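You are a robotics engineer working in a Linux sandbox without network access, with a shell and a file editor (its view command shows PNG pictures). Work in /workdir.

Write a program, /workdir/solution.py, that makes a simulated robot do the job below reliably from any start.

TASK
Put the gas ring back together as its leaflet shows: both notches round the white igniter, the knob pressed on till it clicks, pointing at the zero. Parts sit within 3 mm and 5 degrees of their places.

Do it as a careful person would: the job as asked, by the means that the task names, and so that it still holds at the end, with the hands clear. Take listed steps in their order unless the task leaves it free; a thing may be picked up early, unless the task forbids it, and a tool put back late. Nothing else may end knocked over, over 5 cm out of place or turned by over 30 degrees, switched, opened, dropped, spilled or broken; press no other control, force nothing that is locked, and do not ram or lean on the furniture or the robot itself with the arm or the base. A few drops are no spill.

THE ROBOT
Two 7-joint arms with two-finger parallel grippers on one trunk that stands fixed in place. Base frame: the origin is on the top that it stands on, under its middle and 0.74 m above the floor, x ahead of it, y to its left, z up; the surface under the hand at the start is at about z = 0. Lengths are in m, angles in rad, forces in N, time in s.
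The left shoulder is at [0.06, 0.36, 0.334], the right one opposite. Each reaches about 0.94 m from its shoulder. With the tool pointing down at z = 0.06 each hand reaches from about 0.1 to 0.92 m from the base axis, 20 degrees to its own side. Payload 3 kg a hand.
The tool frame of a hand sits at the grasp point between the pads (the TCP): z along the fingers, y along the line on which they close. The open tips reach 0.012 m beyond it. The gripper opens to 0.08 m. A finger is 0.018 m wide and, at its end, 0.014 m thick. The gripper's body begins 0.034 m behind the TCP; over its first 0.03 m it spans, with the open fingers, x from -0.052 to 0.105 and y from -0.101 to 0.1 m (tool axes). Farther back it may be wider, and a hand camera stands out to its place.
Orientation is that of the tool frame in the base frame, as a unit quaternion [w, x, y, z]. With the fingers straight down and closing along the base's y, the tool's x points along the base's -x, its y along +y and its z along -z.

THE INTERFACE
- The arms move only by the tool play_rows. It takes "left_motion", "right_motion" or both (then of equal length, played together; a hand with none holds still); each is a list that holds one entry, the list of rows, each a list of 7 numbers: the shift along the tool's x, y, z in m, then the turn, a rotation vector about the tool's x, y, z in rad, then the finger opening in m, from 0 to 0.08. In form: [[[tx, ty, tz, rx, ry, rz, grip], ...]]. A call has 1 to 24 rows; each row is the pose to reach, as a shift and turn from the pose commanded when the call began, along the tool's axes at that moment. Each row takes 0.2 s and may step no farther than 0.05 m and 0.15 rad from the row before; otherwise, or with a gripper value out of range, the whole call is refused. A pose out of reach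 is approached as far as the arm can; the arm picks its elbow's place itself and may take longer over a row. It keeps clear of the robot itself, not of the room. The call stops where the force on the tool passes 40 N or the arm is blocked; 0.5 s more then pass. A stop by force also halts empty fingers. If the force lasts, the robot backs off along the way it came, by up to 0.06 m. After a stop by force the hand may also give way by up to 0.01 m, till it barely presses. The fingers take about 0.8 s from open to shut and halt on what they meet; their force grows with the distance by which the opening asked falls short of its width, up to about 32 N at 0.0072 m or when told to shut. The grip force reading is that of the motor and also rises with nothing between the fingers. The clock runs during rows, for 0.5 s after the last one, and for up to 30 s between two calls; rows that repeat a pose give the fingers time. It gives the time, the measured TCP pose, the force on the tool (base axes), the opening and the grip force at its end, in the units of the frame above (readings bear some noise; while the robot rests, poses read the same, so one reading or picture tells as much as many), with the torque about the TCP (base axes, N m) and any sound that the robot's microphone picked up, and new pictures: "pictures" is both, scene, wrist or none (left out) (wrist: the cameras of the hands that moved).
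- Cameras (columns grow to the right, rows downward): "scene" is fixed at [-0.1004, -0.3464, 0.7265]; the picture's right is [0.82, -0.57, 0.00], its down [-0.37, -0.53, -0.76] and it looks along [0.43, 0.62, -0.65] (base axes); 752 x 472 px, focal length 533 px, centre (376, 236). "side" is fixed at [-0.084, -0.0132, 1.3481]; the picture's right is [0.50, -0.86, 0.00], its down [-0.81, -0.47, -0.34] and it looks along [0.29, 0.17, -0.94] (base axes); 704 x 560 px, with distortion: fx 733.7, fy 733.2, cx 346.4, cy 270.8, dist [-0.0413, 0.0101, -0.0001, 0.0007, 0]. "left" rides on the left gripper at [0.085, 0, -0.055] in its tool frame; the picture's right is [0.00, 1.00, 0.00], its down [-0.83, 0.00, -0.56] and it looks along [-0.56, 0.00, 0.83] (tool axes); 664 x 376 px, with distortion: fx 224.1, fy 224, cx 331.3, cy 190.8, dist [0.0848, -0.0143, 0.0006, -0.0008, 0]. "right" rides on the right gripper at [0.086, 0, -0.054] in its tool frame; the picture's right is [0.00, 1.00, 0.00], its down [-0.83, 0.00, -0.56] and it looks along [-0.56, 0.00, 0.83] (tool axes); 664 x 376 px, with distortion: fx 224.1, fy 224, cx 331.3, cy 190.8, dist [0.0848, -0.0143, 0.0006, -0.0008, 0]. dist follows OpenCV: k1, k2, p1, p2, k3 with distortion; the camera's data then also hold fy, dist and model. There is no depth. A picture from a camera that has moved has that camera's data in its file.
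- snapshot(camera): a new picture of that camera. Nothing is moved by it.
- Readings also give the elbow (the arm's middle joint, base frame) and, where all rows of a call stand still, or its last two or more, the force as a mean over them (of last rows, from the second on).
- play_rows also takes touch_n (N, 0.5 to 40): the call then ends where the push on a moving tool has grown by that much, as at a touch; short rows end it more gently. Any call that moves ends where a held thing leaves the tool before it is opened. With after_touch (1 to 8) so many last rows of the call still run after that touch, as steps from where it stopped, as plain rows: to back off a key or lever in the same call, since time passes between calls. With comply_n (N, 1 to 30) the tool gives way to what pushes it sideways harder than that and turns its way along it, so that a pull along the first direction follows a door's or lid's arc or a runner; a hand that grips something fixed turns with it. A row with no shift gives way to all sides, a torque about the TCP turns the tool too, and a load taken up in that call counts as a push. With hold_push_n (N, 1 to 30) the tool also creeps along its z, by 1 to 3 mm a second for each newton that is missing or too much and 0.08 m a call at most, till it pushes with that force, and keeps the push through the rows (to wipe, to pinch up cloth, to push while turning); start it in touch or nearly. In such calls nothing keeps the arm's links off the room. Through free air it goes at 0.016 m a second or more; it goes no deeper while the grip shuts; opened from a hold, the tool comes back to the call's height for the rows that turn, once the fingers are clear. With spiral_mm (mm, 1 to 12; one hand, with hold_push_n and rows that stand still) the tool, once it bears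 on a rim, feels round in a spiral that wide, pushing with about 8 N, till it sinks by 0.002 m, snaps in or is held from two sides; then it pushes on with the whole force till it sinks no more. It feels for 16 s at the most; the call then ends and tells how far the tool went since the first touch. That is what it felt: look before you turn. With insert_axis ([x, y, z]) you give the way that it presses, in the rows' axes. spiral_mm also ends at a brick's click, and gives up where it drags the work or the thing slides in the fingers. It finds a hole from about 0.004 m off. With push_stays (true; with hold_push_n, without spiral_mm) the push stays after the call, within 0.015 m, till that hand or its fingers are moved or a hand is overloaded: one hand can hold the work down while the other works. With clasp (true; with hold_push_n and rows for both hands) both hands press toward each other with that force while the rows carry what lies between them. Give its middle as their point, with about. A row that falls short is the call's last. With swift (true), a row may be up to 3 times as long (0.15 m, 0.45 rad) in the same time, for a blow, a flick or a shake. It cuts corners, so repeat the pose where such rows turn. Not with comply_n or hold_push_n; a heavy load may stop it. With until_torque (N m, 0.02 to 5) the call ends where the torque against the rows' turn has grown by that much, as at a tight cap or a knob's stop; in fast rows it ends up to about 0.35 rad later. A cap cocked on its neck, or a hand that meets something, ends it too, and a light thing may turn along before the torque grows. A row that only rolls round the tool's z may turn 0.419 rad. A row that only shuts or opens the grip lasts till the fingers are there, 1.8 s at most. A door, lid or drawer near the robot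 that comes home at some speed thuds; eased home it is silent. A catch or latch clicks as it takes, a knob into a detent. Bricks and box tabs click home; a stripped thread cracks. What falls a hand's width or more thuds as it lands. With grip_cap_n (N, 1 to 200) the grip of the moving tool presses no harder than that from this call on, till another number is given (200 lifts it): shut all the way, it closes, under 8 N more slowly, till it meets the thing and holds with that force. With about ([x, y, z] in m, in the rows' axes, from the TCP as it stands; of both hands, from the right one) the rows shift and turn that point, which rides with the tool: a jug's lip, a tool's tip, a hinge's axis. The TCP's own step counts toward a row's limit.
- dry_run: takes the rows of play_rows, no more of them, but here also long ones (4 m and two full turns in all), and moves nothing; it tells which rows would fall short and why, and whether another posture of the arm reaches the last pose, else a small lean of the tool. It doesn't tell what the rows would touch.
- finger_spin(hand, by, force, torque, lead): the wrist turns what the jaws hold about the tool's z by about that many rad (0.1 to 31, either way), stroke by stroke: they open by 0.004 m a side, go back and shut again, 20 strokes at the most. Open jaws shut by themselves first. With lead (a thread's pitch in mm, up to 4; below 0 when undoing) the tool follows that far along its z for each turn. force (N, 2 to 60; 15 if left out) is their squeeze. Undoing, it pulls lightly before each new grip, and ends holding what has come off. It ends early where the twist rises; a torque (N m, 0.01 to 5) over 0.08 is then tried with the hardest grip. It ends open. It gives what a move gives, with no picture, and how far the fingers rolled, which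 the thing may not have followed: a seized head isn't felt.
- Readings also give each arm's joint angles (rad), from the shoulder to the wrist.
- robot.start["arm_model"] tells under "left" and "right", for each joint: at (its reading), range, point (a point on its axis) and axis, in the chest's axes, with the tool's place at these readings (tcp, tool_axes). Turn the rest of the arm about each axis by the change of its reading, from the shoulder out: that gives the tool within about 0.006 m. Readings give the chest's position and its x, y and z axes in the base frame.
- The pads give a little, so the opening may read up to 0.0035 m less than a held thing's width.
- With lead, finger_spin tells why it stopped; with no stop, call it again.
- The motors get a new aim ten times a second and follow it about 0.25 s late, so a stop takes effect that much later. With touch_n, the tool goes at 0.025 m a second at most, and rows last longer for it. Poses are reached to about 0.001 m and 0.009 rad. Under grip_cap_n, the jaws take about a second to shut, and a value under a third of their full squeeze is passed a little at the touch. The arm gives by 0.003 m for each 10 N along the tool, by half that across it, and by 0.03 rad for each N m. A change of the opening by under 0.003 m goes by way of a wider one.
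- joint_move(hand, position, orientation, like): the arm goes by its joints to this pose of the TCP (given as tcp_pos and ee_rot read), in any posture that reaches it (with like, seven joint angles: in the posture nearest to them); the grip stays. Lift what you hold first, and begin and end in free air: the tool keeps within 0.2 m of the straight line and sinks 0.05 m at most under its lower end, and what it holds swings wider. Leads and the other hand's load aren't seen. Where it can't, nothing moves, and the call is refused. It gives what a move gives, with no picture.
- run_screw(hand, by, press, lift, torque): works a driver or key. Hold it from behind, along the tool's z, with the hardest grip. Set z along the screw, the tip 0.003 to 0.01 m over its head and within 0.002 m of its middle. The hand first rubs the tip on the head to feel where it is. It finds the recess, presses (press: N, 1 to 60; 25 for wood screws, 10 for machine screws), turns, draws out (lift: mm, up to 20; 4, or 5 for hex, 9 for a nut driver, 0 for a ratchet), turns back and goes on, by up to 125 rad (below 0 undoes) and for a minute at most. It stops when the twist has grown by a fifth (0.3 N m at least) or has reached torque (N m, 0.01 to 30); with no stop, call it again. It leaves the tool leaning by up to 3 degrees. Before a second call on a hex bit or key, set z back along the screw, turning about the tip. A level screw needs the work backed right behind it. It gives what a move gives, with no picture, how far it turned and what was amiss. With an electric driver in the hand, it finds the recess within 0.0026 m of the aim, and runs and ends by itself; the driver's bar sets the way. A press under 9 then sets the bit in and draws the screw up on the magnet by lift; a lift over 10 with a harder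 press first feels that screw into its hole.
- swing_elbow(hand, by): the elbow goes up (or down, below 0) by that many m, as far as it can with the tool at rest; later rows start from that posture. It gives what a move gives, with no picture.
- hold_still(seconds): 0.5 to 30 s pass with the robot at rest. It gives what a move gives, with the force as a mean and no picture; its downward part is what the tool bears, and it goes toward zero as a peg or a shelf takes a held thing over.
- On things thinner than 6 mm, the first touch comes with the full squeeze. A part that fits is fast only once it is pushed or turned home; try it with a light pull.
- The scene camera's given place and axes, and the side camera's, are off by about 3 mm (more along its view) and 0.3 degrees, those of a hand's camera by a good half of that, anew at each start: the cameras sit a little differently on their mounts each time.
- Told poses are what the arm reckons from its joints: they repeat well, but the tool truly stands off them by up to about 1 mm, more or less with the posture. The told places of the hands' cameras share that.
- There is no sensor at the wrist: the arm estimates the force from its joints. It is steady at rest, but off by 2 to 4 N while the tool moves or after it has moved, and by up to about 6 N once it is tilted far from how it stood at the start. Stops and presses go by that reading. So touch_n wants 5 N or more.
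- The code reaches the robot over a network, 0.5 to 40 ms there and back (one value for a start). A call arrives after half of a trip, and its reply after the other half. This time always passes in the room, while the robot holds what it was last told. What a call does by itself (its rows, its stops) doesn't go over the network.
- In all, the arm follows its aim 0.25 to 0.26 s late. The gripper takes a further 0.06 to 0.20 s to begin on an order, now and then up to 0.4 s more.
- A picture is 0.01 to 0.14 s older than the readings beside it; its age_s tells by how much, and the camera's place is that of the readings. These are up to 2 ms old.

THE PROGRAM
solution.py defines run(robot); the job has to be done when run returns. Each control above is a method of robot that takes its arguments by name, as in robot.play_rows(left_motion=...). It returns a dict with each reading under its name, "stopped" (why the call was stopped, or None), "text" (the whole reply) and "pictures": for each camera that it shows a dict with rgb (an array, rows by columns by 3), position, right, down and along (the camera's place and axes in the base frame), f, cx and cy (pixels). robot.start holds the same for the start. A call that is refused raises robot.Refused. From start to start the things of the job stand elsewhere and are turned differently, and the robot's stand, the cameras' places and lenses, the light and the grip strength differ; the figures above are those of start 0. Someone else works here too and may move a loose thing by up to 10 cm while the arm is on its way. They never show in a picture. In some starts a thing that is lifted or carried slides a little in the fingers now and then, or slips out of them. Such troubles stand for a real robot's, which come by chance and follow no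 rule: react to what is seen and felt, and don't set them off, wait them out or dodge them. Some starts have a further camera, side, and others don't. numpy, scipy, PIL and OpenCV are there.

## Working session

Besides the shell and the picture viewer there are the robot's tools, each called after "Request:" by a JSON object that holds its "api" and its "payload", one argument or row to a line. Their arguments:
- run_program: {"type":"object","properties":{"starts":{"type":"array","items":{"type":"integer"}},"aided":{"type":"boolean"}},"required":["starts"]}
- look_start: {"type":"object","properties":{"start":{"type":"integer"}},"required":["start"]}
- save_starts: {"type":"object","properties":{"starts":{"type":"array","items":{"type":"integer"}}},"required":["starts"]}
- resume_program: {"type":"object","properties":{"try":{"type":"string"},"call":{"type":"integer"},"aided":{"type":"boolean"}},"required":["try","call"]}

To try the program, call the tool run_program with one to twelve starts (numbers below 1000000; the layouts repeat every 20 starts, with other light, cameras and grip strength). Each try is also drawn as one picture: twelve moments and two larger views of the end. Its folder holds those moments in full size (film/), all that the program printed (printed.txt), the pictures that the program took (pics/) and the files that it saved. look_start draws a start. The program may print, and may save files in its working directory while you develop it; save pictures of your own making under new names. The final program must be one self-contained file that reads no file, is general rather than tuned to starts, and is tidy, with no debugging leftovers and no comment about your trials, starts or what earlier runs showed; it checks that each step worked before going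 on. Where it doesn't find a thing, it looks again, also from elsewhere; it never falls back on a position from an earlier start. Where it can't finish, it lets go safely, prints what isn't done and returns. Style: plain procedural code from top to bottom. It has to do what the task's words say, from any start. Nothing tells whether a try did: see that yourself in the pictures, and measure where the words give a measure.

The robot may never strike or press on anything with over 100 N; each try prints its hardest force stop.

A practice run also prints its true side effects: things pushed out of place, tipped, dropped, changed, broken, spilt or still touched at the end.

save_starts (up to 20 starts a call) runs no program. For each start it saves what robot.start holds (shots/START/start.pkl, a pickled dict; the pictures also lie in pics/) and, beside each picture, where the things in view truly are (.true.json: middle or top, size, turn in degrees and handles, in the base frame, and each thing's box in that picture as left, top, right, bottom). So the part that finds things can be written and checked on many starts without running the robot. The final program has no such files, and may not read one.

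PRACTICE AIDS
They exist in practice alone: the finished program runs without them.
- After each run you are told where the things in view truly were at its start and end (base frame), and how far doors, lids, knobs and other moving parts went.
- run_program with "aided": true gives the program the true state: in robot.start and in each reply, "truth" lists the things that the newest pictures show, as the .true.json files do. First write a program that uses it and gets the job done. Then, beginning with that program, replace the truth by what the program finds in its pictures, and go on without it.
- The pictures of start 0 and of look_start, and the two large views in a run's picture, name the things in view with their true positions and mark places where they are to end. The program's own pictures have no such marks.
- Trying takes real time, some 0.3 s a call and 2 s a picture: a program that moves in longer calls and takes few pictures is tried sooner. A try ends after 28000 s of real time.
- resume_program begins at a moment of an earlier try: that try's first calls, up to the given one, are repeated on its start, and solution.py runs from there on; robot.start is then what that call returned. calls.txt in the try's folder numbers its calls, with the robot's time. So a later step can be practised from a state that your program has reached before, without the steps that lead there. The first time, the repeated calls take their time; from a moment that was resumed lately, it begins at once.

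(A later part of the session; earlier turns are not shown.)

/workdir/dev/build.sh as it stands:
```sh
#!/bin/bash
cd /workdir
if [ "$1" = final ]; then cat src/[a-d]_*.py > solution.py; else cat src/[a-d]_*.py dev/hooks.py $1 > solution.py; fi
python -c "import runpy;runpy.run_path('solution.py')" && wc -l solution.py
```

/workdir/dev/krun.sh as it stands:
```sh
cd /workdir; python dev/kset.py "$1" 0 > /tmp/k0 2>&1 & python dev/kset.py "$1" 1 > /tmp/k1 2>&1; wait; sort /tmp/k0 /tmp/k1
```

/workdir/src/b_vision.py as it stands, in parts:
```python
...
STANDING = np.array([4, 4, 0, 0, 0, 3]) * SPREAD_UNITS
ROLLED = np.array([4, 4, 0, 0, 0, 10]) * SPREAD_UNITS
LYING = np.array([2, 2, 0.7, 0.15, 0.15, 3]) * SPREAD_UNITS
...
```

```bash
cd /workdir && awk '$1>=583 && $1<=626' runs/034_start84/log.txt | cut -c1-250; awk '$1>=741 && $1<=785' runs/034_start84/log.txt | cut -c1-200; sed -i 's/^ROLLED = np.array(\[4, 4, 0, 0, 0, 10\])/ROLLED = np.array([4, 4, 0, 0, 3, 10])/' src/b_vision.py; bash dev/krun.sh "(0,0.006)"
```

```text
  618   f562 close_in knob on edge v14/1 q0.73 [-0.46 -0.16 -0.03|0.00 -0.01 1.47] (356.7 -106.2 -0.0|-99.3 -0.0 0.0) T([0.357, -0.107] y176.0 t85 z-0.009)
  618   f563 close_in knob on edge v14/1 q0.75 [0.01 -0.03 0.01|-0.00 -0.01 0.62] (356.7 -106.2 0.0|-98.7 -0.0 -0.0) T([0.357, -0.107] y176.0 t85 z-0.009)
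  621   f564 close_in knob on edge v15/1 q0.66 [0.04 -0.17 0.09|0.00 -0.00 1.04] (356.5 -106.2 0.1|-98.3 -0.0 0.0) T([0.357, -0.107] y176.0 t85 z-0.009)
  621   f565 close_in knob on edge v15/2 q0.72 [0.01 0.03 0.07|-0.00 -0.01 0.20] (356.6 -106.2 0.1|-98.1 -0.0 -0.0) T([0.357, -0.107] y176.0 t85 z-0.009)
  623   f566 close_in knob on edge v16/1 q0.23 [-0.32 -0.25 -0.35|0.00 -0.00 1.59] (356.3 -105.8 -0.4|-96.7 -0.0 0.0) T([0.357, -0.107] y176.0 t85 z-0.009)
  623   f567 close_in knob on edge v16/3 q0.54 [0.27 0.27 -0.00|-0.00 -0.01 -1.22] (356.6 -106.1 -0.0|-97.9 -0.0 -0.0) T([0.357, -0.107] y176.0 t85 z-0.009)
  625 PICK knob_on_edge None 0.0529 0.0
  756   f858 close_in knob on edge v23/1 q0.76 [0.42 0.40 -0.06|-0.00 0.01 -1.41] (356.0 -108.0 -0.1|-100.4 -6.0 -3.2) T([0.357, -0.107] y176.0 t85 z-0.009)
  756   f859 close_in knob on edge v23/1 q0.76 [0.00 0.00 -0.06|-0.00 0.01 -0.08] (356.0 -108.0 -0.1|-100.4 -6.0 -3.2) T([0.357, -0.107] y176.0 t85 z-0.009)
  759   f860 close_in knob on edge v24/1 q0.81 [0.18 -0.16 -0.34|0.00 -0.01 0.27] (355.8 -108.1 -0.4|-100.1 -6.0 -3.2) T([0.357, -0.107] y176.0 t85 z-0.009)
  759   f861 close_in knob on edge v24/2 q0.78 [-0.07 0.10 -0.28|-0.00 -0.01 -0.11] (355.9 -108.1 -0.3|-100.2 -6.0 -3.2) T([0.357, -0.107] y176.0 t85 z-0.009)
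  761   f862 close_in knob on edge v25/1 q0.65 [-0.05 0.46 -0.33|-0.00 -0.00 -0.11] (356.3 -108.2 -0.4|-100.2 -6.0 -3.2) T([0.357, -0.107] y176.0 t85 z-0.009)
  761   f863 close_in knob on edge v25/3 q0.74 [0.01 -0.25 -0.45|-0.00 -0.00 -0.06] (356.0 -108.1 -0.5|-100.3 -6.0 -3.2) T([0.357, -0.107] y176.0 t85 z-0.009)
  765   f864 pick knob on edge v26/1 q0.55 [-0.08 0.43 0.04|-0.13 0.03 -0.15] (356.5 -108.1 -0.5|-100.4 -6.0 -3.3) T([0.358, -0.107] y176.0 t85 z-0.009)
  766   f865 sight_load knob on edge v27/1 q0.56 [-0.14 0.01 0.05|0.00 0.18 -0.02]  
  766   f866 sight_load knob on edge v27/1 q0.63 [-0.63 0.14 0.04|0.30 1.30 0.22] T([0.358, -0.106] y176.0 t85 z0.032)
  766 PICK knob_on_edge [-0.31 -0.11 0.04|0.04 -0.22 -0.03] 0.0353 9.2
  775   f867 sight_load knob on edge v28/1 q0.56 [-0.13 -0.04 0.05|0.00 0.18 0.03]  
  775   f868 sight_load knob on edge v28/1 q0.66 [-0.71 0.16 0.20|0.38 1.34 0.35] T([0.239, -0.2] y95.0 t35 z0.035)
  784 LAID True
23/20/178  knob good 0.91 (0.2mm 0d)  
23/26/175  edge good 0.87 (0.3mm 0d) | bad 0.33 knob on edge (0.2mm 180d) 
23/26/178  edge good 0.87 (0.6mm 0d) | bad 0.35 knob on edge (0.5mm 180d) 
23/26/200  edge good 0.87 (2.3mm 6d) | bad 0.33 knob on edge (1.7mm 179d) 
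23/26/203  edge good 0.82 (2.4mm 6d) | bad 0.32 knob on edge (1.6mm 180d) 
24/41/202  knob good 0.88 (0.9mm 1d) | bad 0.00 knob (26.4mm 105d) 
24/50/165  edge good 0.69 (2.3mm 6d) | bad 0.47 knob (6.1mm 169d) 
24/50/168  edge good 0.68 (1.7mm 4d) | bad 0.64 knob on edge (5.2mm 17d) 
25/20/148  edge good 0.91 (0.4mm 0d) | bad 0.49 knob (1.4mm 173d) 
25/20/151  edge good 0.86 (0.9mm 2d) | bad 0.48 knob (2.6mm 177d) 
25/20/162  edge good 0.63 (0.8mm 0d) | bad 0.33 knob on edge (1.2mm 179d) 
25/20/165  edge good 0.62 (0.6mm 0d) | bad 0.32 knob on edge (0.8mm 180d) 
25/20/177  edge good 0.64 (1.2mm 1d) | bad 0.35 knob on edge (1.4mm 179d) 
25/20/183  edge good 0.64 (0.8mm 1d) | bad 0.31 knob on edge (1.5mm 179d) 
25/26/159  edge good 0.70 (1.5mm 6d) | bad 0.48 knob (5.0mm 176d) 
25/26/162  edge good 0.79 (1.2mm 4d) | bad 0.52 knob (5.0mm 173d) 
25/26/173  knob good 0.82 (0.1mm 2d) | bad 0.32 knob (0.4mm 79d) 
25/26/176  knob good 0.75 (0.1mm 1d) | bad 0.31 knob (0.6mm 109d) 
25/26/187  edge good 0.87 (1.7mm 5d) | bad 0.34 knob on edge (1.5mm 180d) 
25/26/190  edge good 0.77 (3.1mm 6d) | bad 0.31 knob on edge (3.0mm 180d) 
33/84/345  edge good 0.61 (1.0mm 6d) | bad 0.53 knob on edge (3.3mm 13d) 
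33/84/356  edge good 0.63 (0.9mm 4d) | bad 0.67 knob on edge (1.9mm 9d) <<<<
33/84/379  edge good 0.60 (0.7mm 6d) | bad 0.55 knob on edge (2.1mm 11d) 
33/84/391  edge good 0.68 (1.8mm 8d) | bad 0.39 knob (22.7mm 119d) 
```

```bash
cd /workdir && awk 'length>100' src/*.py; dev/build.sh final
```

```text
1777 solution.py
```

Request:
{"api": "run_program", "payload": {
  "starts": [90,91,92,93,94,95,96,97,98,99]
}}

```text
start 90: the program ran to its end; ended at 534 s after 425 calls; force stops 0; side effects: none; picture: runs/035_start90/film.png
truly, at the start (base frame, m): drip pan middle [0.206, -0.257, 0.007], turned -104.0 degrees; burner crown middle [0.459, 0.11, 0.011], turned -98.0 degrees; burner cap middle [0.483, 0.28, 0.007], turned 85.0 degrees; pan support middle [0.292, 0.163, 0.025], turned -91.0 degrees; coffee pot star middle [0.415, -0.244, 0.006], turned -149.0 degrees; knob collar middle [0.59, -0.378, 0.004], turned 37.0 degrees; gas knob middle [0.246, -0.373, 0.011], turned 10.0 degrees; gas ring leaflet middle [0.623, -0.002, 0.133], turned -92.0 degrees; tall peg middle [0.414, -0.487, 0.062], turned 90.0 degrees; short peg middle [0.414, -0.443, 0.041], turned 90.0 degrees; tall peg middle [0.37, -0.443, 0.062], turned 90.0 degrees; short peg middle [0.37, -0.487, 0.041], turned 90.0 degrees; short peg middle [0.326, -0.443, 0.041], turned 90.0 degrees; short peg middle [0.326, -0.487, 0.041], turned 90.0 degrees; tall peg middle [0.282, -0.443, 0.062], turned 90.0 degrees; saucer rack leaflet middle [0.63, -0.7, 0.133], turned -90.0 degrees
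truly, at the end (base frame, m): drip pan middle [0.362, -0.04, 0.065], turned -90.0 degrees; burner crown middle [0.362, -0.041, 0.075], turned -90.0 degrees; burner cap middle [0.362, -0.04, 0.086], turned 10.0 degrees; pan support middle [0.362, -0.04, 0.083], turned -90.0 degrees; coffee pot star middle [0.362, -0.04, 0.106], turned -90.0 degrees; knob collar middle [0.243, -0.041, 0.062], turned 112.0 degrees; gas knob middle [0.243, -0.04, 0.078], turned -91.0 degrees; tall peg middle [0.414, -0.487, 0.062], turned 90.0 degrees; tall peg middle [0.37, -0.443, 0.062], turned 90.0 degrees; short peg middle [0.414, -0.443, 0.041], turned 90.0 degrees; short peg middle [0.37, -0.487, 0.041], turned 90.0 degrees; short peg middle [0.326, -0.443, 0.041], turned 90.0 degrees; tall peg middle [0.282, -0.443, 0.062], turned 90.0 degrees; short peg middle [0.326, -0.487, 0.041], turned 90.0 degrees; tall peg middle [0.282, -0.487, 0.062], turned 90.0 degrees; roof knob middle [0.426, 0.41, 0.009], turned 90.0 degrees
The gas ring is back together.

start 91: the program ran to its end; ended at 550 s after 402 calls; force stops 0; side effects: none; picture: runs/035_start91/film.png
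truly, at the start (base frame, m): drip pan middle [0.217, 0.169, 0.007], turned -165.0 degrees; burner crown middle [0.467, 0.619, 0.011], turned -80.0 degrees; burner cap middle [0.368, 0.643, 0.007], turned -142.0 degrees; pan support middle [0.168, 0.683, 0.025], turned 79.0 degrees; coffee pot star middle [0.384, 0.223, 0.006], turned 117.0 degrees; knob collar middle [0.501, 0.212, 0.004], turned 97.0 degrees; gas knob middle [0.517, 0.097, 0.011], turned 106.0 degrees; tall peg middle [0.414, 0.013, 0.062], turned 90.0 degrees; short peg middle [0.414, 0.057, 0.041], turned 90.0 degrees; tall peg middle [0.37, 0.057, 0.062], turned 90.0 degrees; short peg middle [0.37, 0.013, 0.041], turned 90.0 degrees; short peg middle [0.326, 0.013, 0.041], turned 90.0 degrees; short peg middle [0.326, 0.057, 0.041], turned 90.0 degrees; gas ring leaflet middle [0.63, 0.46, 0.133], turned -90.0 degrees; tall peg middle [0.282, 0.013, 0.062], turned 90.0 degrees; tall peg middle [0.282, 0.057, 0.062], turned 90.0 degrees
truly, at the end (base frame, m): drip pan middle [0.362, 0.46, 0.065], turned -90.0 degrees; burner crown middle [0.362, 0.46, 0.075], turned -90.0 degrees; burner cap middle [0.362, 0.46, 0.086], turned -157.0 degrees; pan support middle [0.362, 0.46, 0.083], turned 90.0 degrees; coffee pot star middle [0.361, 0.46, 0.106], turned 90.0 degrees; knob collar middle [0.243, 0.46, 0.062], turned -151.0 degrees; gas knob middle [0.243, 0.46, 0.078], turned -89.0 degrees; gas ring leaflet middle [0.63, 0.46, 0.133], turned -90.0 degrees; gas ring middle [0.346, 0.46, 0.042], turned -90.0 degrees; saucer rack leaflet middle [0.63, -0.2, 0.133], turned -90.0 degrees; peg rail middle [0.463, -0.2, 0.009], turned 90.0 degrees; peg rail middle [0.401, -0.2, 0.009], turned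 90.0 degrees; drip slab middle [0.281, -0.2, 0.013], turned -90.0 degrees
The gas ring is back together.

start 92: the program ran to its end; ended at 561 s after 488 calls; force stops 0; side effects: none; picture: runs/035_start92/film.png
truly, at the start (base frame, m): drip pan middle [0.291, -0.227, 0.007], turned 173.0 degrees; burner crown middle [0.461, 0.268, 0.011], turned 13.0 degrees; burner cap middle [0.45, 0.146, 0.007], turned -135.0 degrees; pan support middle [0.224, 0.196, 0.025], turned 180.0 degrees; coffee pot star middle [0.445, -0.222, 0.006], turned 129.0 degrees; knob collar middle [0.628, -0.345, 0.004], turned 133.0 degrees; gas knob middle [0.474, -0.375, 0.011], turned 15.0 degrees; tall peg middle [0.37, -0.443, 0.062], turned 90.0 degrees; tall peg middle [0.414, -0.487, 0.062], turned 90.0 degrees; short peg middle [0.414, -0.443, 0.041], turned 90.0 degrees; gas ring leaflet middle [0.635, -0.084, 0.133], turned -89.0 degrees; tall peg middle [0.282, -0.443, 0.062], turned 90.0 degrees; short peg middle [0.326, -0.443, 0.041], turned 90.0 degrees; short peg middle [0.37, -0.487, 0.041], turned 90.0 degrees; tall peg middle [0.282, -0.487, 0.062], turned 90.0 degrees; short peg middle [0.326, -0.487, 0.041], turned 90.0 degrees
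truly, at the end (base frame, m): drip pan middle [0.362, -0.04, 0.065], turned -90.0 degrees; burner crown middle [0.362, -0.04, 0.075], turned -90.0 degrees; burner cap middle [0.362, -0.04, 0.086], turned 179.0 degrees; pan support middle [0.361, -0.04, 0.083], turned -90.0 degrees; coffee pot star middle [0.362, -0.04, 0.106], turned 180.0 degrees; knob collar middle [0.243, -0.04, 0.062], turned 88.0 degrees; gas knob middle [0.243, -0.04, 0.078], turned -91.0 degrees; tall peg middle [0.414, -0.487, 0.062], turned 90.0 degrees; tall peg middle [0.37, -0.443, 0.062], turned 90.0 degrees; short peg middle [0.414, -0.443, 0.041], turned 90.0 degrees; short peg middle [0.37, -0.487, 0.041], turned 90.0 degrees; short peg middle [0.326, -0.443, 0.041], turned 90.0 degrees; tall peg middle [0.282, -0.443, 0.062], turned 90.0 degrees; short peg middle [0.326, -0.487, 0.041], turned 90.0 degrees; tall peg middle [0.282, -0.487, 0.062], turned 90.0 degrees; roof knob middle [0.426, 0.41, 0.009], turned 90.0 degrees
The gas ring is back together.

start 93: the program ran to its end; ended at 483 s after 323 calls; force stops 0; side effects: none; picture: runs/035_start93/film.png
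truly, at the start (base frame, m): drip pan middle [0.064, -0.149, 0.007], turned -59.0 degrees; burner crown middle [0.388, 0.224, 0.011], turned -5.0 degrees; burner cap middle [0.404, 0.31, 0.007], turned -80.0 degrees; pan support middle [0.23, 0.26, 0.025], turned -8.0 degrees; coffee pot star middle [0.262, -0.213, 0.006], turned -94.0 degrees; knob collar middle [0.334, -0.319, 0.004], turned -159.0 degrees; gas knob middle [0.399, -0.255, 0.011], turned 114.0 degrees; gas ring leaflet middle [0.561, -0.045, 0.133], turned -87.0 degrees; tall peg middle [0.364, -0.437, 0.062], turned 90.0 degrees; short peg middle [0.364, -0.393, 0.041], turned 90.0 degrees; tall peg middle [0.32, -0.393, 0.062], turned 90.0 degrees; saucer rack leaflet middle [0.58, -0.65, 0.133], turned -90.0 degrees; short peg middle [0.276, -0.393, 0.041], turned 90.0 degrees; short peg middle [0.276, -0.437, 0.041], turned 90.0 degrees; tall peg middle [0.232, -0.393, 0.062], turned 90.0 degrees; tall peg middle [0.232, -0.437, 0.062], turned 90.0 degrees
truly, at the end (base frame, m): drip pan middle [0.313, 0.01, 0.065], turned -90.0 degrees; burner crown middle [0.312, 0.01, 0.075], turned -90.0 degrees; burner cap middle [0.312, 0.01, 0.086], turned -125.0 degrees; pan support middle [0.312, 0.01, 0.083], turned 90.0 degrees; coffee pot star middle [0.313, 0.01, 0.106], turned -89.0 degrees; knob collar middle [0.193, 0.01, 0.062], turned -84.0 degrees; gas knob middle [0.193, 0.01, 0.078], turned -90.0 degrees; tall peg middle [0.364, -0.437, 0.062], turned 90.0 degrees; tall peg middle [0.32, -0.393, 0.062], turned 90.0 degrees; short peg middle [0.364, -0.393, 0.041], turned 90.0 degrees; short peg middle [0.32, -0.437, 0.041], turned 90.0 degrees; toy pail middle [0.386, 0.4, 0.017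], turned 120.0 degrees; roof knob middle [0.376, 0.46, 0.009], turned 90.0 degrees; short peg middle [0.276, -0.437, 0.041], turned 90.0 degrees; short peg middle [0.276, -0.393, 0.041], turned 90.0 degrees; roof knob middle [0.376, 0.515, 0.009], turned 90.0 degrees
The gas ring is back together.

start 94: the program ran to its end; ended at 683 s after 426 calls; force stops 0; side effects: none; picture: runs/035_start94/film.png
truly, at the start (base frame, m): drip pan middle [0.206, -0.244, 0.007], turned 27.0 degrees; burner crown middle [0.444, 0.193, 0.011], turned 86.0 degrees; burner cap middle [0.53, 0.364, 0.007], turned 162.0 degrees; pan support middle [0.093, 0.182, 0.025], turned 178.0 degrees; coffee pot star middle [0.399, -0.18, 0.006], turned 123.0 degrees; knob collar middle [0.389, -0.311, 0.004], turned 42.0 degrees; gas knob middle [0.469, -0.313, 0.011], turned -115.0 degrees; gas ring leaflet middle [0.624, 0.001, 0.133], turned -89.0 degrees; saucer rack leaflet middle [0.63, -0.65, 0.133], turned -90.0 degrees; gas ring middle [0.346, 0.01, 0.042], turned -90.0 degrees; tall peg middle [0.414, -0.437, 0.062], turned 90.0 degrees; short peg middle [0.414, -0.393, 0.041], turned 90.0 degrees; tall peg middle [0.37, -0.393, 0.062], turned 90.0 degrees; short peg middle [0.37, -0.437, 0.041], turned 90.0 degrees; toy pail middle [0.436, 0.4, 0.017], turned 120.0 degrees; short peg middle [0.326, -0.393, 0.041], turned 90.0 degrees
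truly, at the end (base frame, m): drip pan middle [0.362, 0.009, 0.065], turned -90.0 degrees; burner crown middle [0.362, 0.01, 0.075], turned -90.0 degrees; burner cap middle [0.362, 0.011, 0.086], turned 72.0 degrees; pan support middle [0.362, 0.01, 0.083], turned 180.0 degrees; coffee pot star middle [0.362, 0.01, 0.106], turned 180.0 degrees; knob collar middle [0.243, 0.01, 0.062], turned 121.0 degrees; gas knob middle [0.243, 0.01, 0.078], turned -90.0 degrees; tall peg middle [0.414, -0.437, 0.062], turned 90.0 degrees; tall peg middle [0.37, -0.393, 0.062], turned 90.0 degrees; short peg middle [0.414, -0.393, 0.041], turned 90.0 degrees; short peg middle [0.37, -0.437, 0.041], turned 90.0 degrees; short peg middle [0.326, -0.437, 0.041], turned 90.0 degrees; tall peg middle [0.282, -0.437, 0.062], turned 90.0 degrees; short peg middle [0.326, -0.393, 0.041], turned 90.0 degrees; tall peg middle [0.282, -0.393, 0.062], turned 90.0 degrees; toy pail middle [0.436, 0.4, 0.017], turned 120.0 degrees
A part has slipped out of the left hand.
A part has slipped out of the right hand.
The gas ring is back together.

start 95: the program ran to its end; ended at 464 s after 318 calls; force stops 0; side effects: none; picture: runs/035_start95/film.png
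truly, at the start (base frame, m): drip pan middle [0.297, -0.311, 0.007], turned -77.0 degrees; burner crown middle [0.414, 0.084, 0.011], turned -7.0 degrees; burner cap middle [0.472, 0.181, 0.007], turned 117.0 degrees; pan support middle [0.264, 0.12, 0.025], turned 83.0 degrees; coffee pot star middle [0.453, -0.266, 0.006], turned 6.0 degrees; knob collar middle [0.445, -0.417, 0.004], turned 86.0 degrees; gas knob middle [0.544, -0.408, 0.011], turned 178.0 degrees; gas ring leaflet middle [0.624, -0.116, 0.133], turned -90.0 degrees; tall peg middle [0.414, -0.537, 0.062], turned 90.0 degrees; tall peg middle [0.37, -0.493, 0.062], turned 90.0 degrees; short peg middle [0.414, -0.493, 0.041], turned 90.0 degrees; short peg middle [0.37, -0.537, 0.041], turned 90.0 degrees; short peg middle [0.326, -0.493, 0.041], turned 90.0 degrees; tall peg middle [0.282, -0.493, 0.062], turned 90.0 degrees; short peg middle [0.326, -0.537, 0.041], turned 90.0 degrees; tall peg middle [0.282, -0.537, 0.062], turned 90.0 degrees
truly, at the end (base frame, m): drip pan middle [0.362, -0.091, 0.065], turned -89.0 degrees; burner crown middle [0.362, -0.091, 0.075], turned -89.0 degrees; burner cap middle [0.362, -0.091, 0.086], turned 72.0 degrees; pan support middle [0.362, -0.09, 0.083], turned 90.0 degrees; coffee pot star middle [0.363, -0.09, 0.106], turned 90.0 degrees; knob collar middle [0.243, -0.091, 0.062], turned -154.0 degrees; gas knob middle [0.243, -0.091, 0.078], turned -90.0 degrees; tall peg middle [0.37, -0.493, 0.062], turned 90.0 degrees; tall peg middle [0.414, -0.537, 0.062], turned 90.0 degrees; short peg middle [0.414, -0.493, 0.041], turned 90.0 degrees; short peg middle [0.37, -0.537, 0.041], turned 90.0 degrees; short peg middle [0.326, -0.493,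 0.041], turned 90.0 degrees; tall peg middle [0.282, -0.493, 0.062], turned 90.0 degrees; short peg middle [0.326, -0.537, 0.041], turned 90.0 degrees; tall peg middle [0.282, -0.537, 0.062], turned 90.0 degrees; roof knob middle [0.426, 0.415, 0.009], turned 90.0 degrees
The gas ring is back together.

start 96: the program ran to its end; ended at 490 s after 318 calls; force stops 0; side effects: none; picture: runs/035_start96/film.png
truly, at the start (base frame, m): drip pan middle [0.132, -0.116, 0.007], turned -2.0 degrees; burner crown middle [0.404, 0.25, 0.011], turned 69.0 degrees; burner cap middle [0.525, 0.322, 0.007], turned 84.0 degrees; pan support middle [0.241, 0.269, 0.025], turned 173.0 degrees; coffee pot star middle [0.429, -0.129, 0.006], turned 123.0 degrees; knob collar middle [0.286, -0.167, 0.004], turned 162.0 degrees; gas knob middle [0.532, -0.281, 0.011], turned -62.0 degrees; gas ring leaflet middle [0.633, -0.004, 0.133], turned -89.0 degrees; tall peg middle [0.414, -0.387, 0.062], turned 90.0 degrees; tall peg middle [0.37, -0.343, 0.062], turned 90.0 degrees; short peg middle [0.414, -0.343, 0.041], turned 90.0 degrees; short peg middle [0.37, -0.387, 0.041], turned 90.0 degrees; short peg middle [0.326, -0.343, 0.041], turned 90.0 degrees; gas ring middle [0.346, 0.06, 0.042], turned -90.0 degrees; tall peg middle [0.282, -0.343, 0.062], turned 90.0 degrees; short peg middle [0.326, -0.387, 0.041], turned 90.0 degrees
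truly, at the end (base frame, m): drip pan middle [0.363, 0.06, 0.065], turned -90.0 degrees; burner crown middle [0.362, 0.06, 0.075], turned -90.0 degrees; burner cap middle [0.362, 0.06, 0.086], turned 24.0 degrees; pan support middle [0.362, 0.06, 0.083], turned -90.0 degrees; coffee pot star middle [0.363, 0.06, 0.106], turned 179.0 degrees; knob collar middle [0.244, 0.06, 0.062], turned -77.0 degrees; gas knob middle [0.243, 0.06, 0.078], turned -89.0 degrees; tall peg middle [0.414, -0.387, 0.062], turned 90.0 degrees; tall peg middle [0.37, -0.343, 0.062], turned 90.0 degrees; short peg middle [0.37, -0.387, 0.041], turned 90.0 degrees; short peg middle [0.414, -0.343, 0.041], turned 90.0 degrees; short peg middle [0.326, -0.387, 0.041], turned 90.0 degrees; tall peg middle [0.282, -0.387, 0.062], turned 90.0 degrees; toy pail middle [0.436, 0.45, 0.017], turned 120.0 degrees; short peg middle [0.326, -0.343, 0.041], turned 90.0 degrees; tall peg middle [0.282, -0.343, 0.062], turned 90.0 degrees
The gas ring is back together.

start 97: the program ran to its end; ended at 483 s after 314 calls; force stops 0; side effects: none; picture: runs/035_start97/film.png
truly, at the start (base frame, m): drip pan middle [0.265, -0.25, 0.007], turned 174.0 degrees; burner crown middle [0.553, 0.258, 0.011], turned 129.0 degrees; burner cap middle [0.413, 0.194, 0.007], turned 37.0 degrees; pan support middle [0.187, 0.193, 0.025], turned -177.0 degrees; coffee pot star middle [0.43, -0.246, 0.006], turned 137.0 degrees; knob collar middle [0.543, -0.377, 0.004], turned 168.0 degrees; gas knob middle [0.465, -0.362, 0.011], turned 31.0 degrees; gas ring leaflet middle [0.633, -0.063, 0.133], turned -90.0 degrees; tall peg middle [0.37, -0.443, 0.062], turned 90.0 degrees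; tall peg middle [0.414, -0.487, 0.062], turned 90.0 degrees; short peg middle [0.414, -0.443, 0.041], turned 90.0 degrees; tall peg middle [0.282, -0.443, 0.062], turned 90.0 degrees; short peg middle [0.326, -0.443, 0.041], turned 90.0 degrees; short peg middle [0.37, -0.487, 0.041], turned 90.0 degrees; tall peg middle [0.282, -0.487, 0.062], turned 90.0 degrees; short peg middle [0.326, -0.487, 0.041], turned 90.0 degrees
truly, at the end (base frame, m): drip pan middle [0.361, -0.04, 0.065], turned -89.0 degrees; burner crown middle [0.362, -0.04, 0.075], turned -90.0 degrees; burner cap middle [0.362, -0.041, 0.086], turned 6.0 degrees; pan support middle [0.361, -0.04, 0.083], turned -90.0 degrees; coffee pot star middle [0.362, -0.041, 0.106], turned -180.0 degrees; knob collar middle [0.243, -0.039, 0.062], turned 107.0 degrees; gas knob middle [0.243, -0.04, 0.078], turned -89.0 degrees; tall peg middle [0.414, -0.487, 0.062], turned 90.0 degrees; tall peg middle [0.37, -0.443, 0.062], turned 90.0 degrees; short peg middle [0.414, -0.443, 0.041], turned 90.0 degrees; short peg middle [0.37, -0.487, 0.041], turned 90.0 degrees; short peg middle [0.326, -0.443, 0.041], turned 90.0 degrees; tall peg middle [0.282, -0.443, 0.062], turned 90.0 degrees; short peg middle [0.326, -0.487, 0.041], turned 90.0 degrees; tall peg middle [0.282, -0.487, 0.062], turned 90.0 degrees; roof knob middle [0.426, 0.41, 0.009], turned 90.0 degrees
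The gas ring is back together.

start 98: the program ran to its end; ended at 573 s after 467 calls; force stops 0; side effects: none; picture: runs/035_start98/film.png
truly, at the start (base frame, m): drip pan middle [0.191, 0.094, 0.007], turned 137.0 degrees; burner crown middle [0.536, 0.589, 0.011], turned 34.0 degrees; burner cap middle [0.441, 0.548, 0.007], turned -57.0 degrees; pan support middle [0.231, 0.568, 0.025], turned 174.0 degrees; coffee pot star middle [0.436, 0.185, 0.006], turned 130.0 degrees; knob collar middle [0.446, 0.037, 0.004], turned -29.0 degrees; gas knob middle [0.572, 0.009, 0.011], turned -78.0 degrees; tall peg middle [0.414, -0.087, 0.062], turned 90.0 degrees; short peg middle [0.414, -0.043, 0.041], turned 90.0 degrees; tall peg middle [0.37, -0.043, 0.062], turned 90.0 degrees; short peg middle [0.37, -0.087, 0.041], turned 90.0 degrees; gas ring leaflet middle [0.63, 0.3, 0.133], turned -92.0 degrees; short peg middle [0.326, -0.043, 0.041], turned 90.0 degrees; gas ring middle [0.346, 0.36, 0.042], turned -90.0 degrees; short peg middle [0.326, -0.087, 0.041], turned 90.0 degrees; tall peg middle [0.282, -0.043, 0.062], turned 90.0 degrees
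truly, at the end (base frame, m): drip pan middle [0.362, 0.361, 0.065], turned -90.0 degrees; burner crown middle [0.362, 0.36, 0.075], turned -90.0 degrees; burner cap middle [0.362, 0.36, 0.086], turned -86.0 degrees; pan support middle [0.361, 0.36, 0.083], turned 90.0 degrees; coffee pot star middle [0.361, 0.36, 0.106], turned 180.0 degrees; knob collar middle [0.243, 0.36, 0.062], turned -177.0 degrees; gas knob middle [0.243, 0.36, 0.078], turned -89.0 degrees; gas ring middle [0.346, 0.36, 0.042], turned -90.0 degrees; gas ring leaflet middle [0.63, 0.3, 0.133], turned -92.0 degrees; saucer rack leaflet middle [0.63, -0.3, 0.133], turned -90.0 degrees; peg rail middle [0.463, -0.3, 0.009], turned 90.0 degrees; peg rail middle [0.401, -0.3, 0.009], turned 90.0 degrees; drip slab middle [0.281, -0.3, 0.013], turned -90.0 degrees; tall peg middle [0.414, -0.087, 0.062], turned 90.0 degrees
The gas ring is back together.

start 99: the program ran to its end; ended at 1096 s after 579 calls; force stops 0; side effects: none; picture: runs/035_start99/film.png
truly, at the start (base frame, m): drip pan middle [0.257, -0.325, 0.007], turned -113.0 degrees; burner crown middle [0.421, 0.144, 0.011], turned 174.0 degrees; burner cap middle [0.405, 0.225, 0.007], turned 9.0 degrees; pan support middle [0.171, 0.213, 0.025], turned 7.0 degrees; coffee pot star middle [0.439, -0.236, 0.006], turned -166.0 degrees; knob collar middle [0.319, -0.184, 0.004], turned 39.0 degrees; gas knob middle [0.629, -0.33, 0.011], turned 2.0 degrees; gas ring leaflet middle [0.622, -0.021, 0.133], turned -89.0 degrees; tall peg middle [0.414, -0.487, 0.062], turned 90.0 degrees; tall peg middle [0.37, -0.443, 0.062], turned 90.0 degrees; short peg middle [0.414, -0.443, 0.041], turned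 90.0 degrees; short peg middle [0.37, -0.487, 0.041], turned 90.0 degrees; short peg middle [0.326, -0.443, 0.041], turned 90.0 degrees; short peg middle [0.326, -0.487, 0.041], turned 90.0 degrees; tall peg middle [0.282, -0.443, 0.062], turned 90.0 degrees; tall peg middle [0.282, -0.487, 0.062], turned 90.0 degrees
truly, at the end (base frame, m): drip pan middle [0.363, -0.039, 0.065], turned -90.0 degrees; burner crown middle [0.362, -0.04, 0.075], turned -90.0 degrees; burner cap middle [0.362, -0.04, 0.086], turned -21.0 degrees; pan support middle [0.362, -0.04, 0.083], turned 90.0 degrees; coffee pot star middle [0.362, -0.04, 0.106], turned -90.0 degrees; knob collar middle [0.243, -0.04, 0.062], turned -16.0 degrees; gas knob middle [0.243, -0.04, 0.078], turned -90.0 degrees; tall peg middle [0.414, -0.487, 0.062], turned 90.0 degrees; tall peg middle [0.37, -0.443, 0.062], turned 90.0 degrees; short peg middle [0.414, -0.443, 0.041], turned 90.0 degrees; short peg middle [0.37, -0.487, 0.041], turned 90.0 degrees; short peg middle [0.326, -0.443, 0.041], turned 90.0 degrees; tall peg middle [0.282, -0.443, 0.062], turned 90.0 degrees; short peg middle [0.326, -0.487, 0.041], turned 90.0 degrees; tall peg middle [0.282, -0.487, 0.062], turned 90.0 degrees; roof knob middle [0.426, 0.41, 0.009], turned 90.0 degrees
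A part has slipped out of the left hand.
A part has slipped out of the left hand.
A part has slipped out of the left hand.
A part has slipped out of the left hand.
The gas ring is back together.
```

View /workdir/runs/035_start99/film.png

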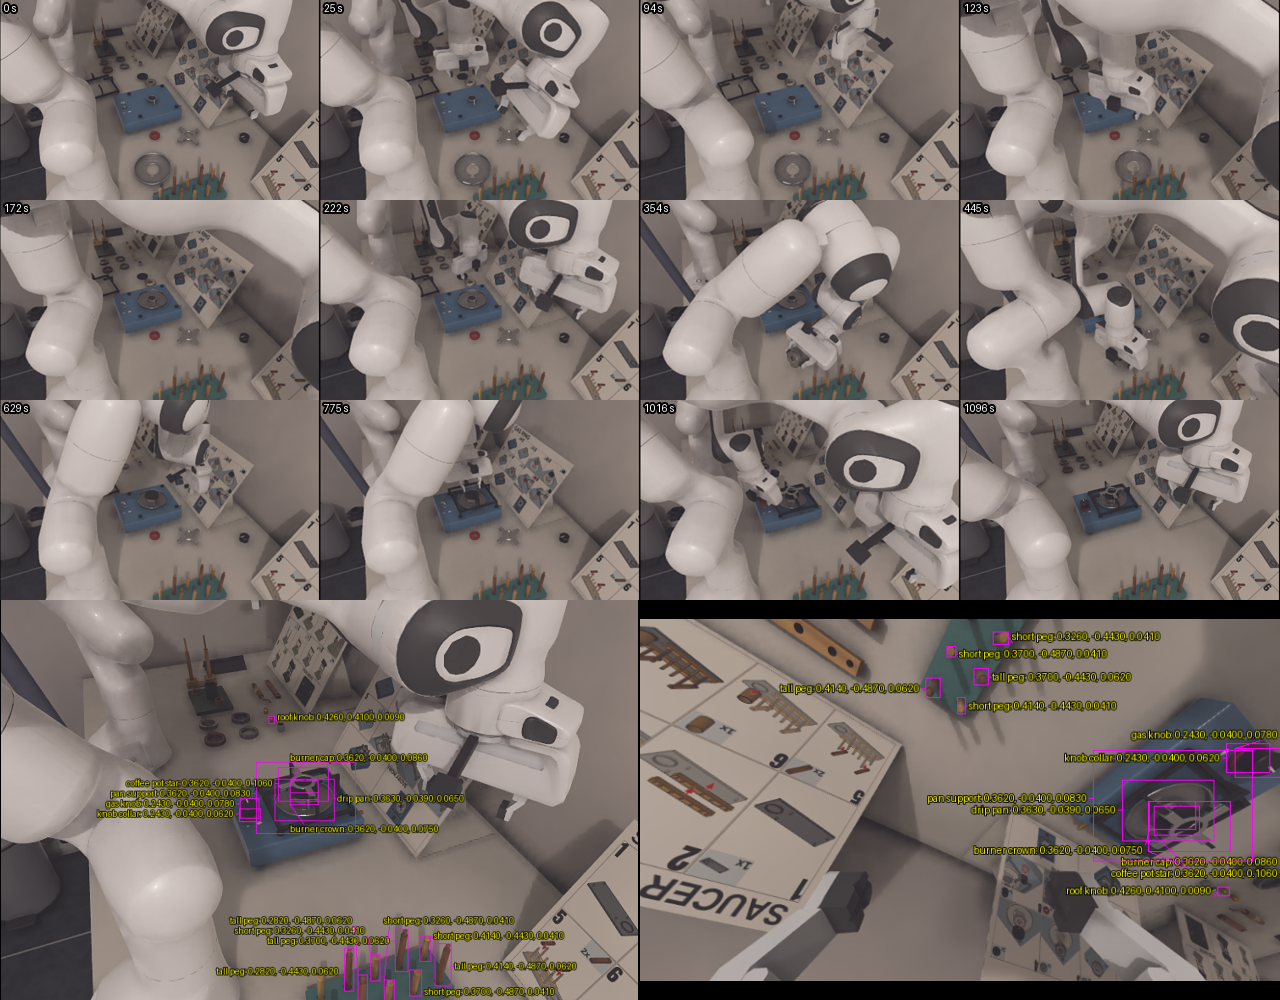

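```bash
cd /workdir; cp -r src src_bak35; cp solution.py dev/solution_run35.py
```

```text
(no output)
```

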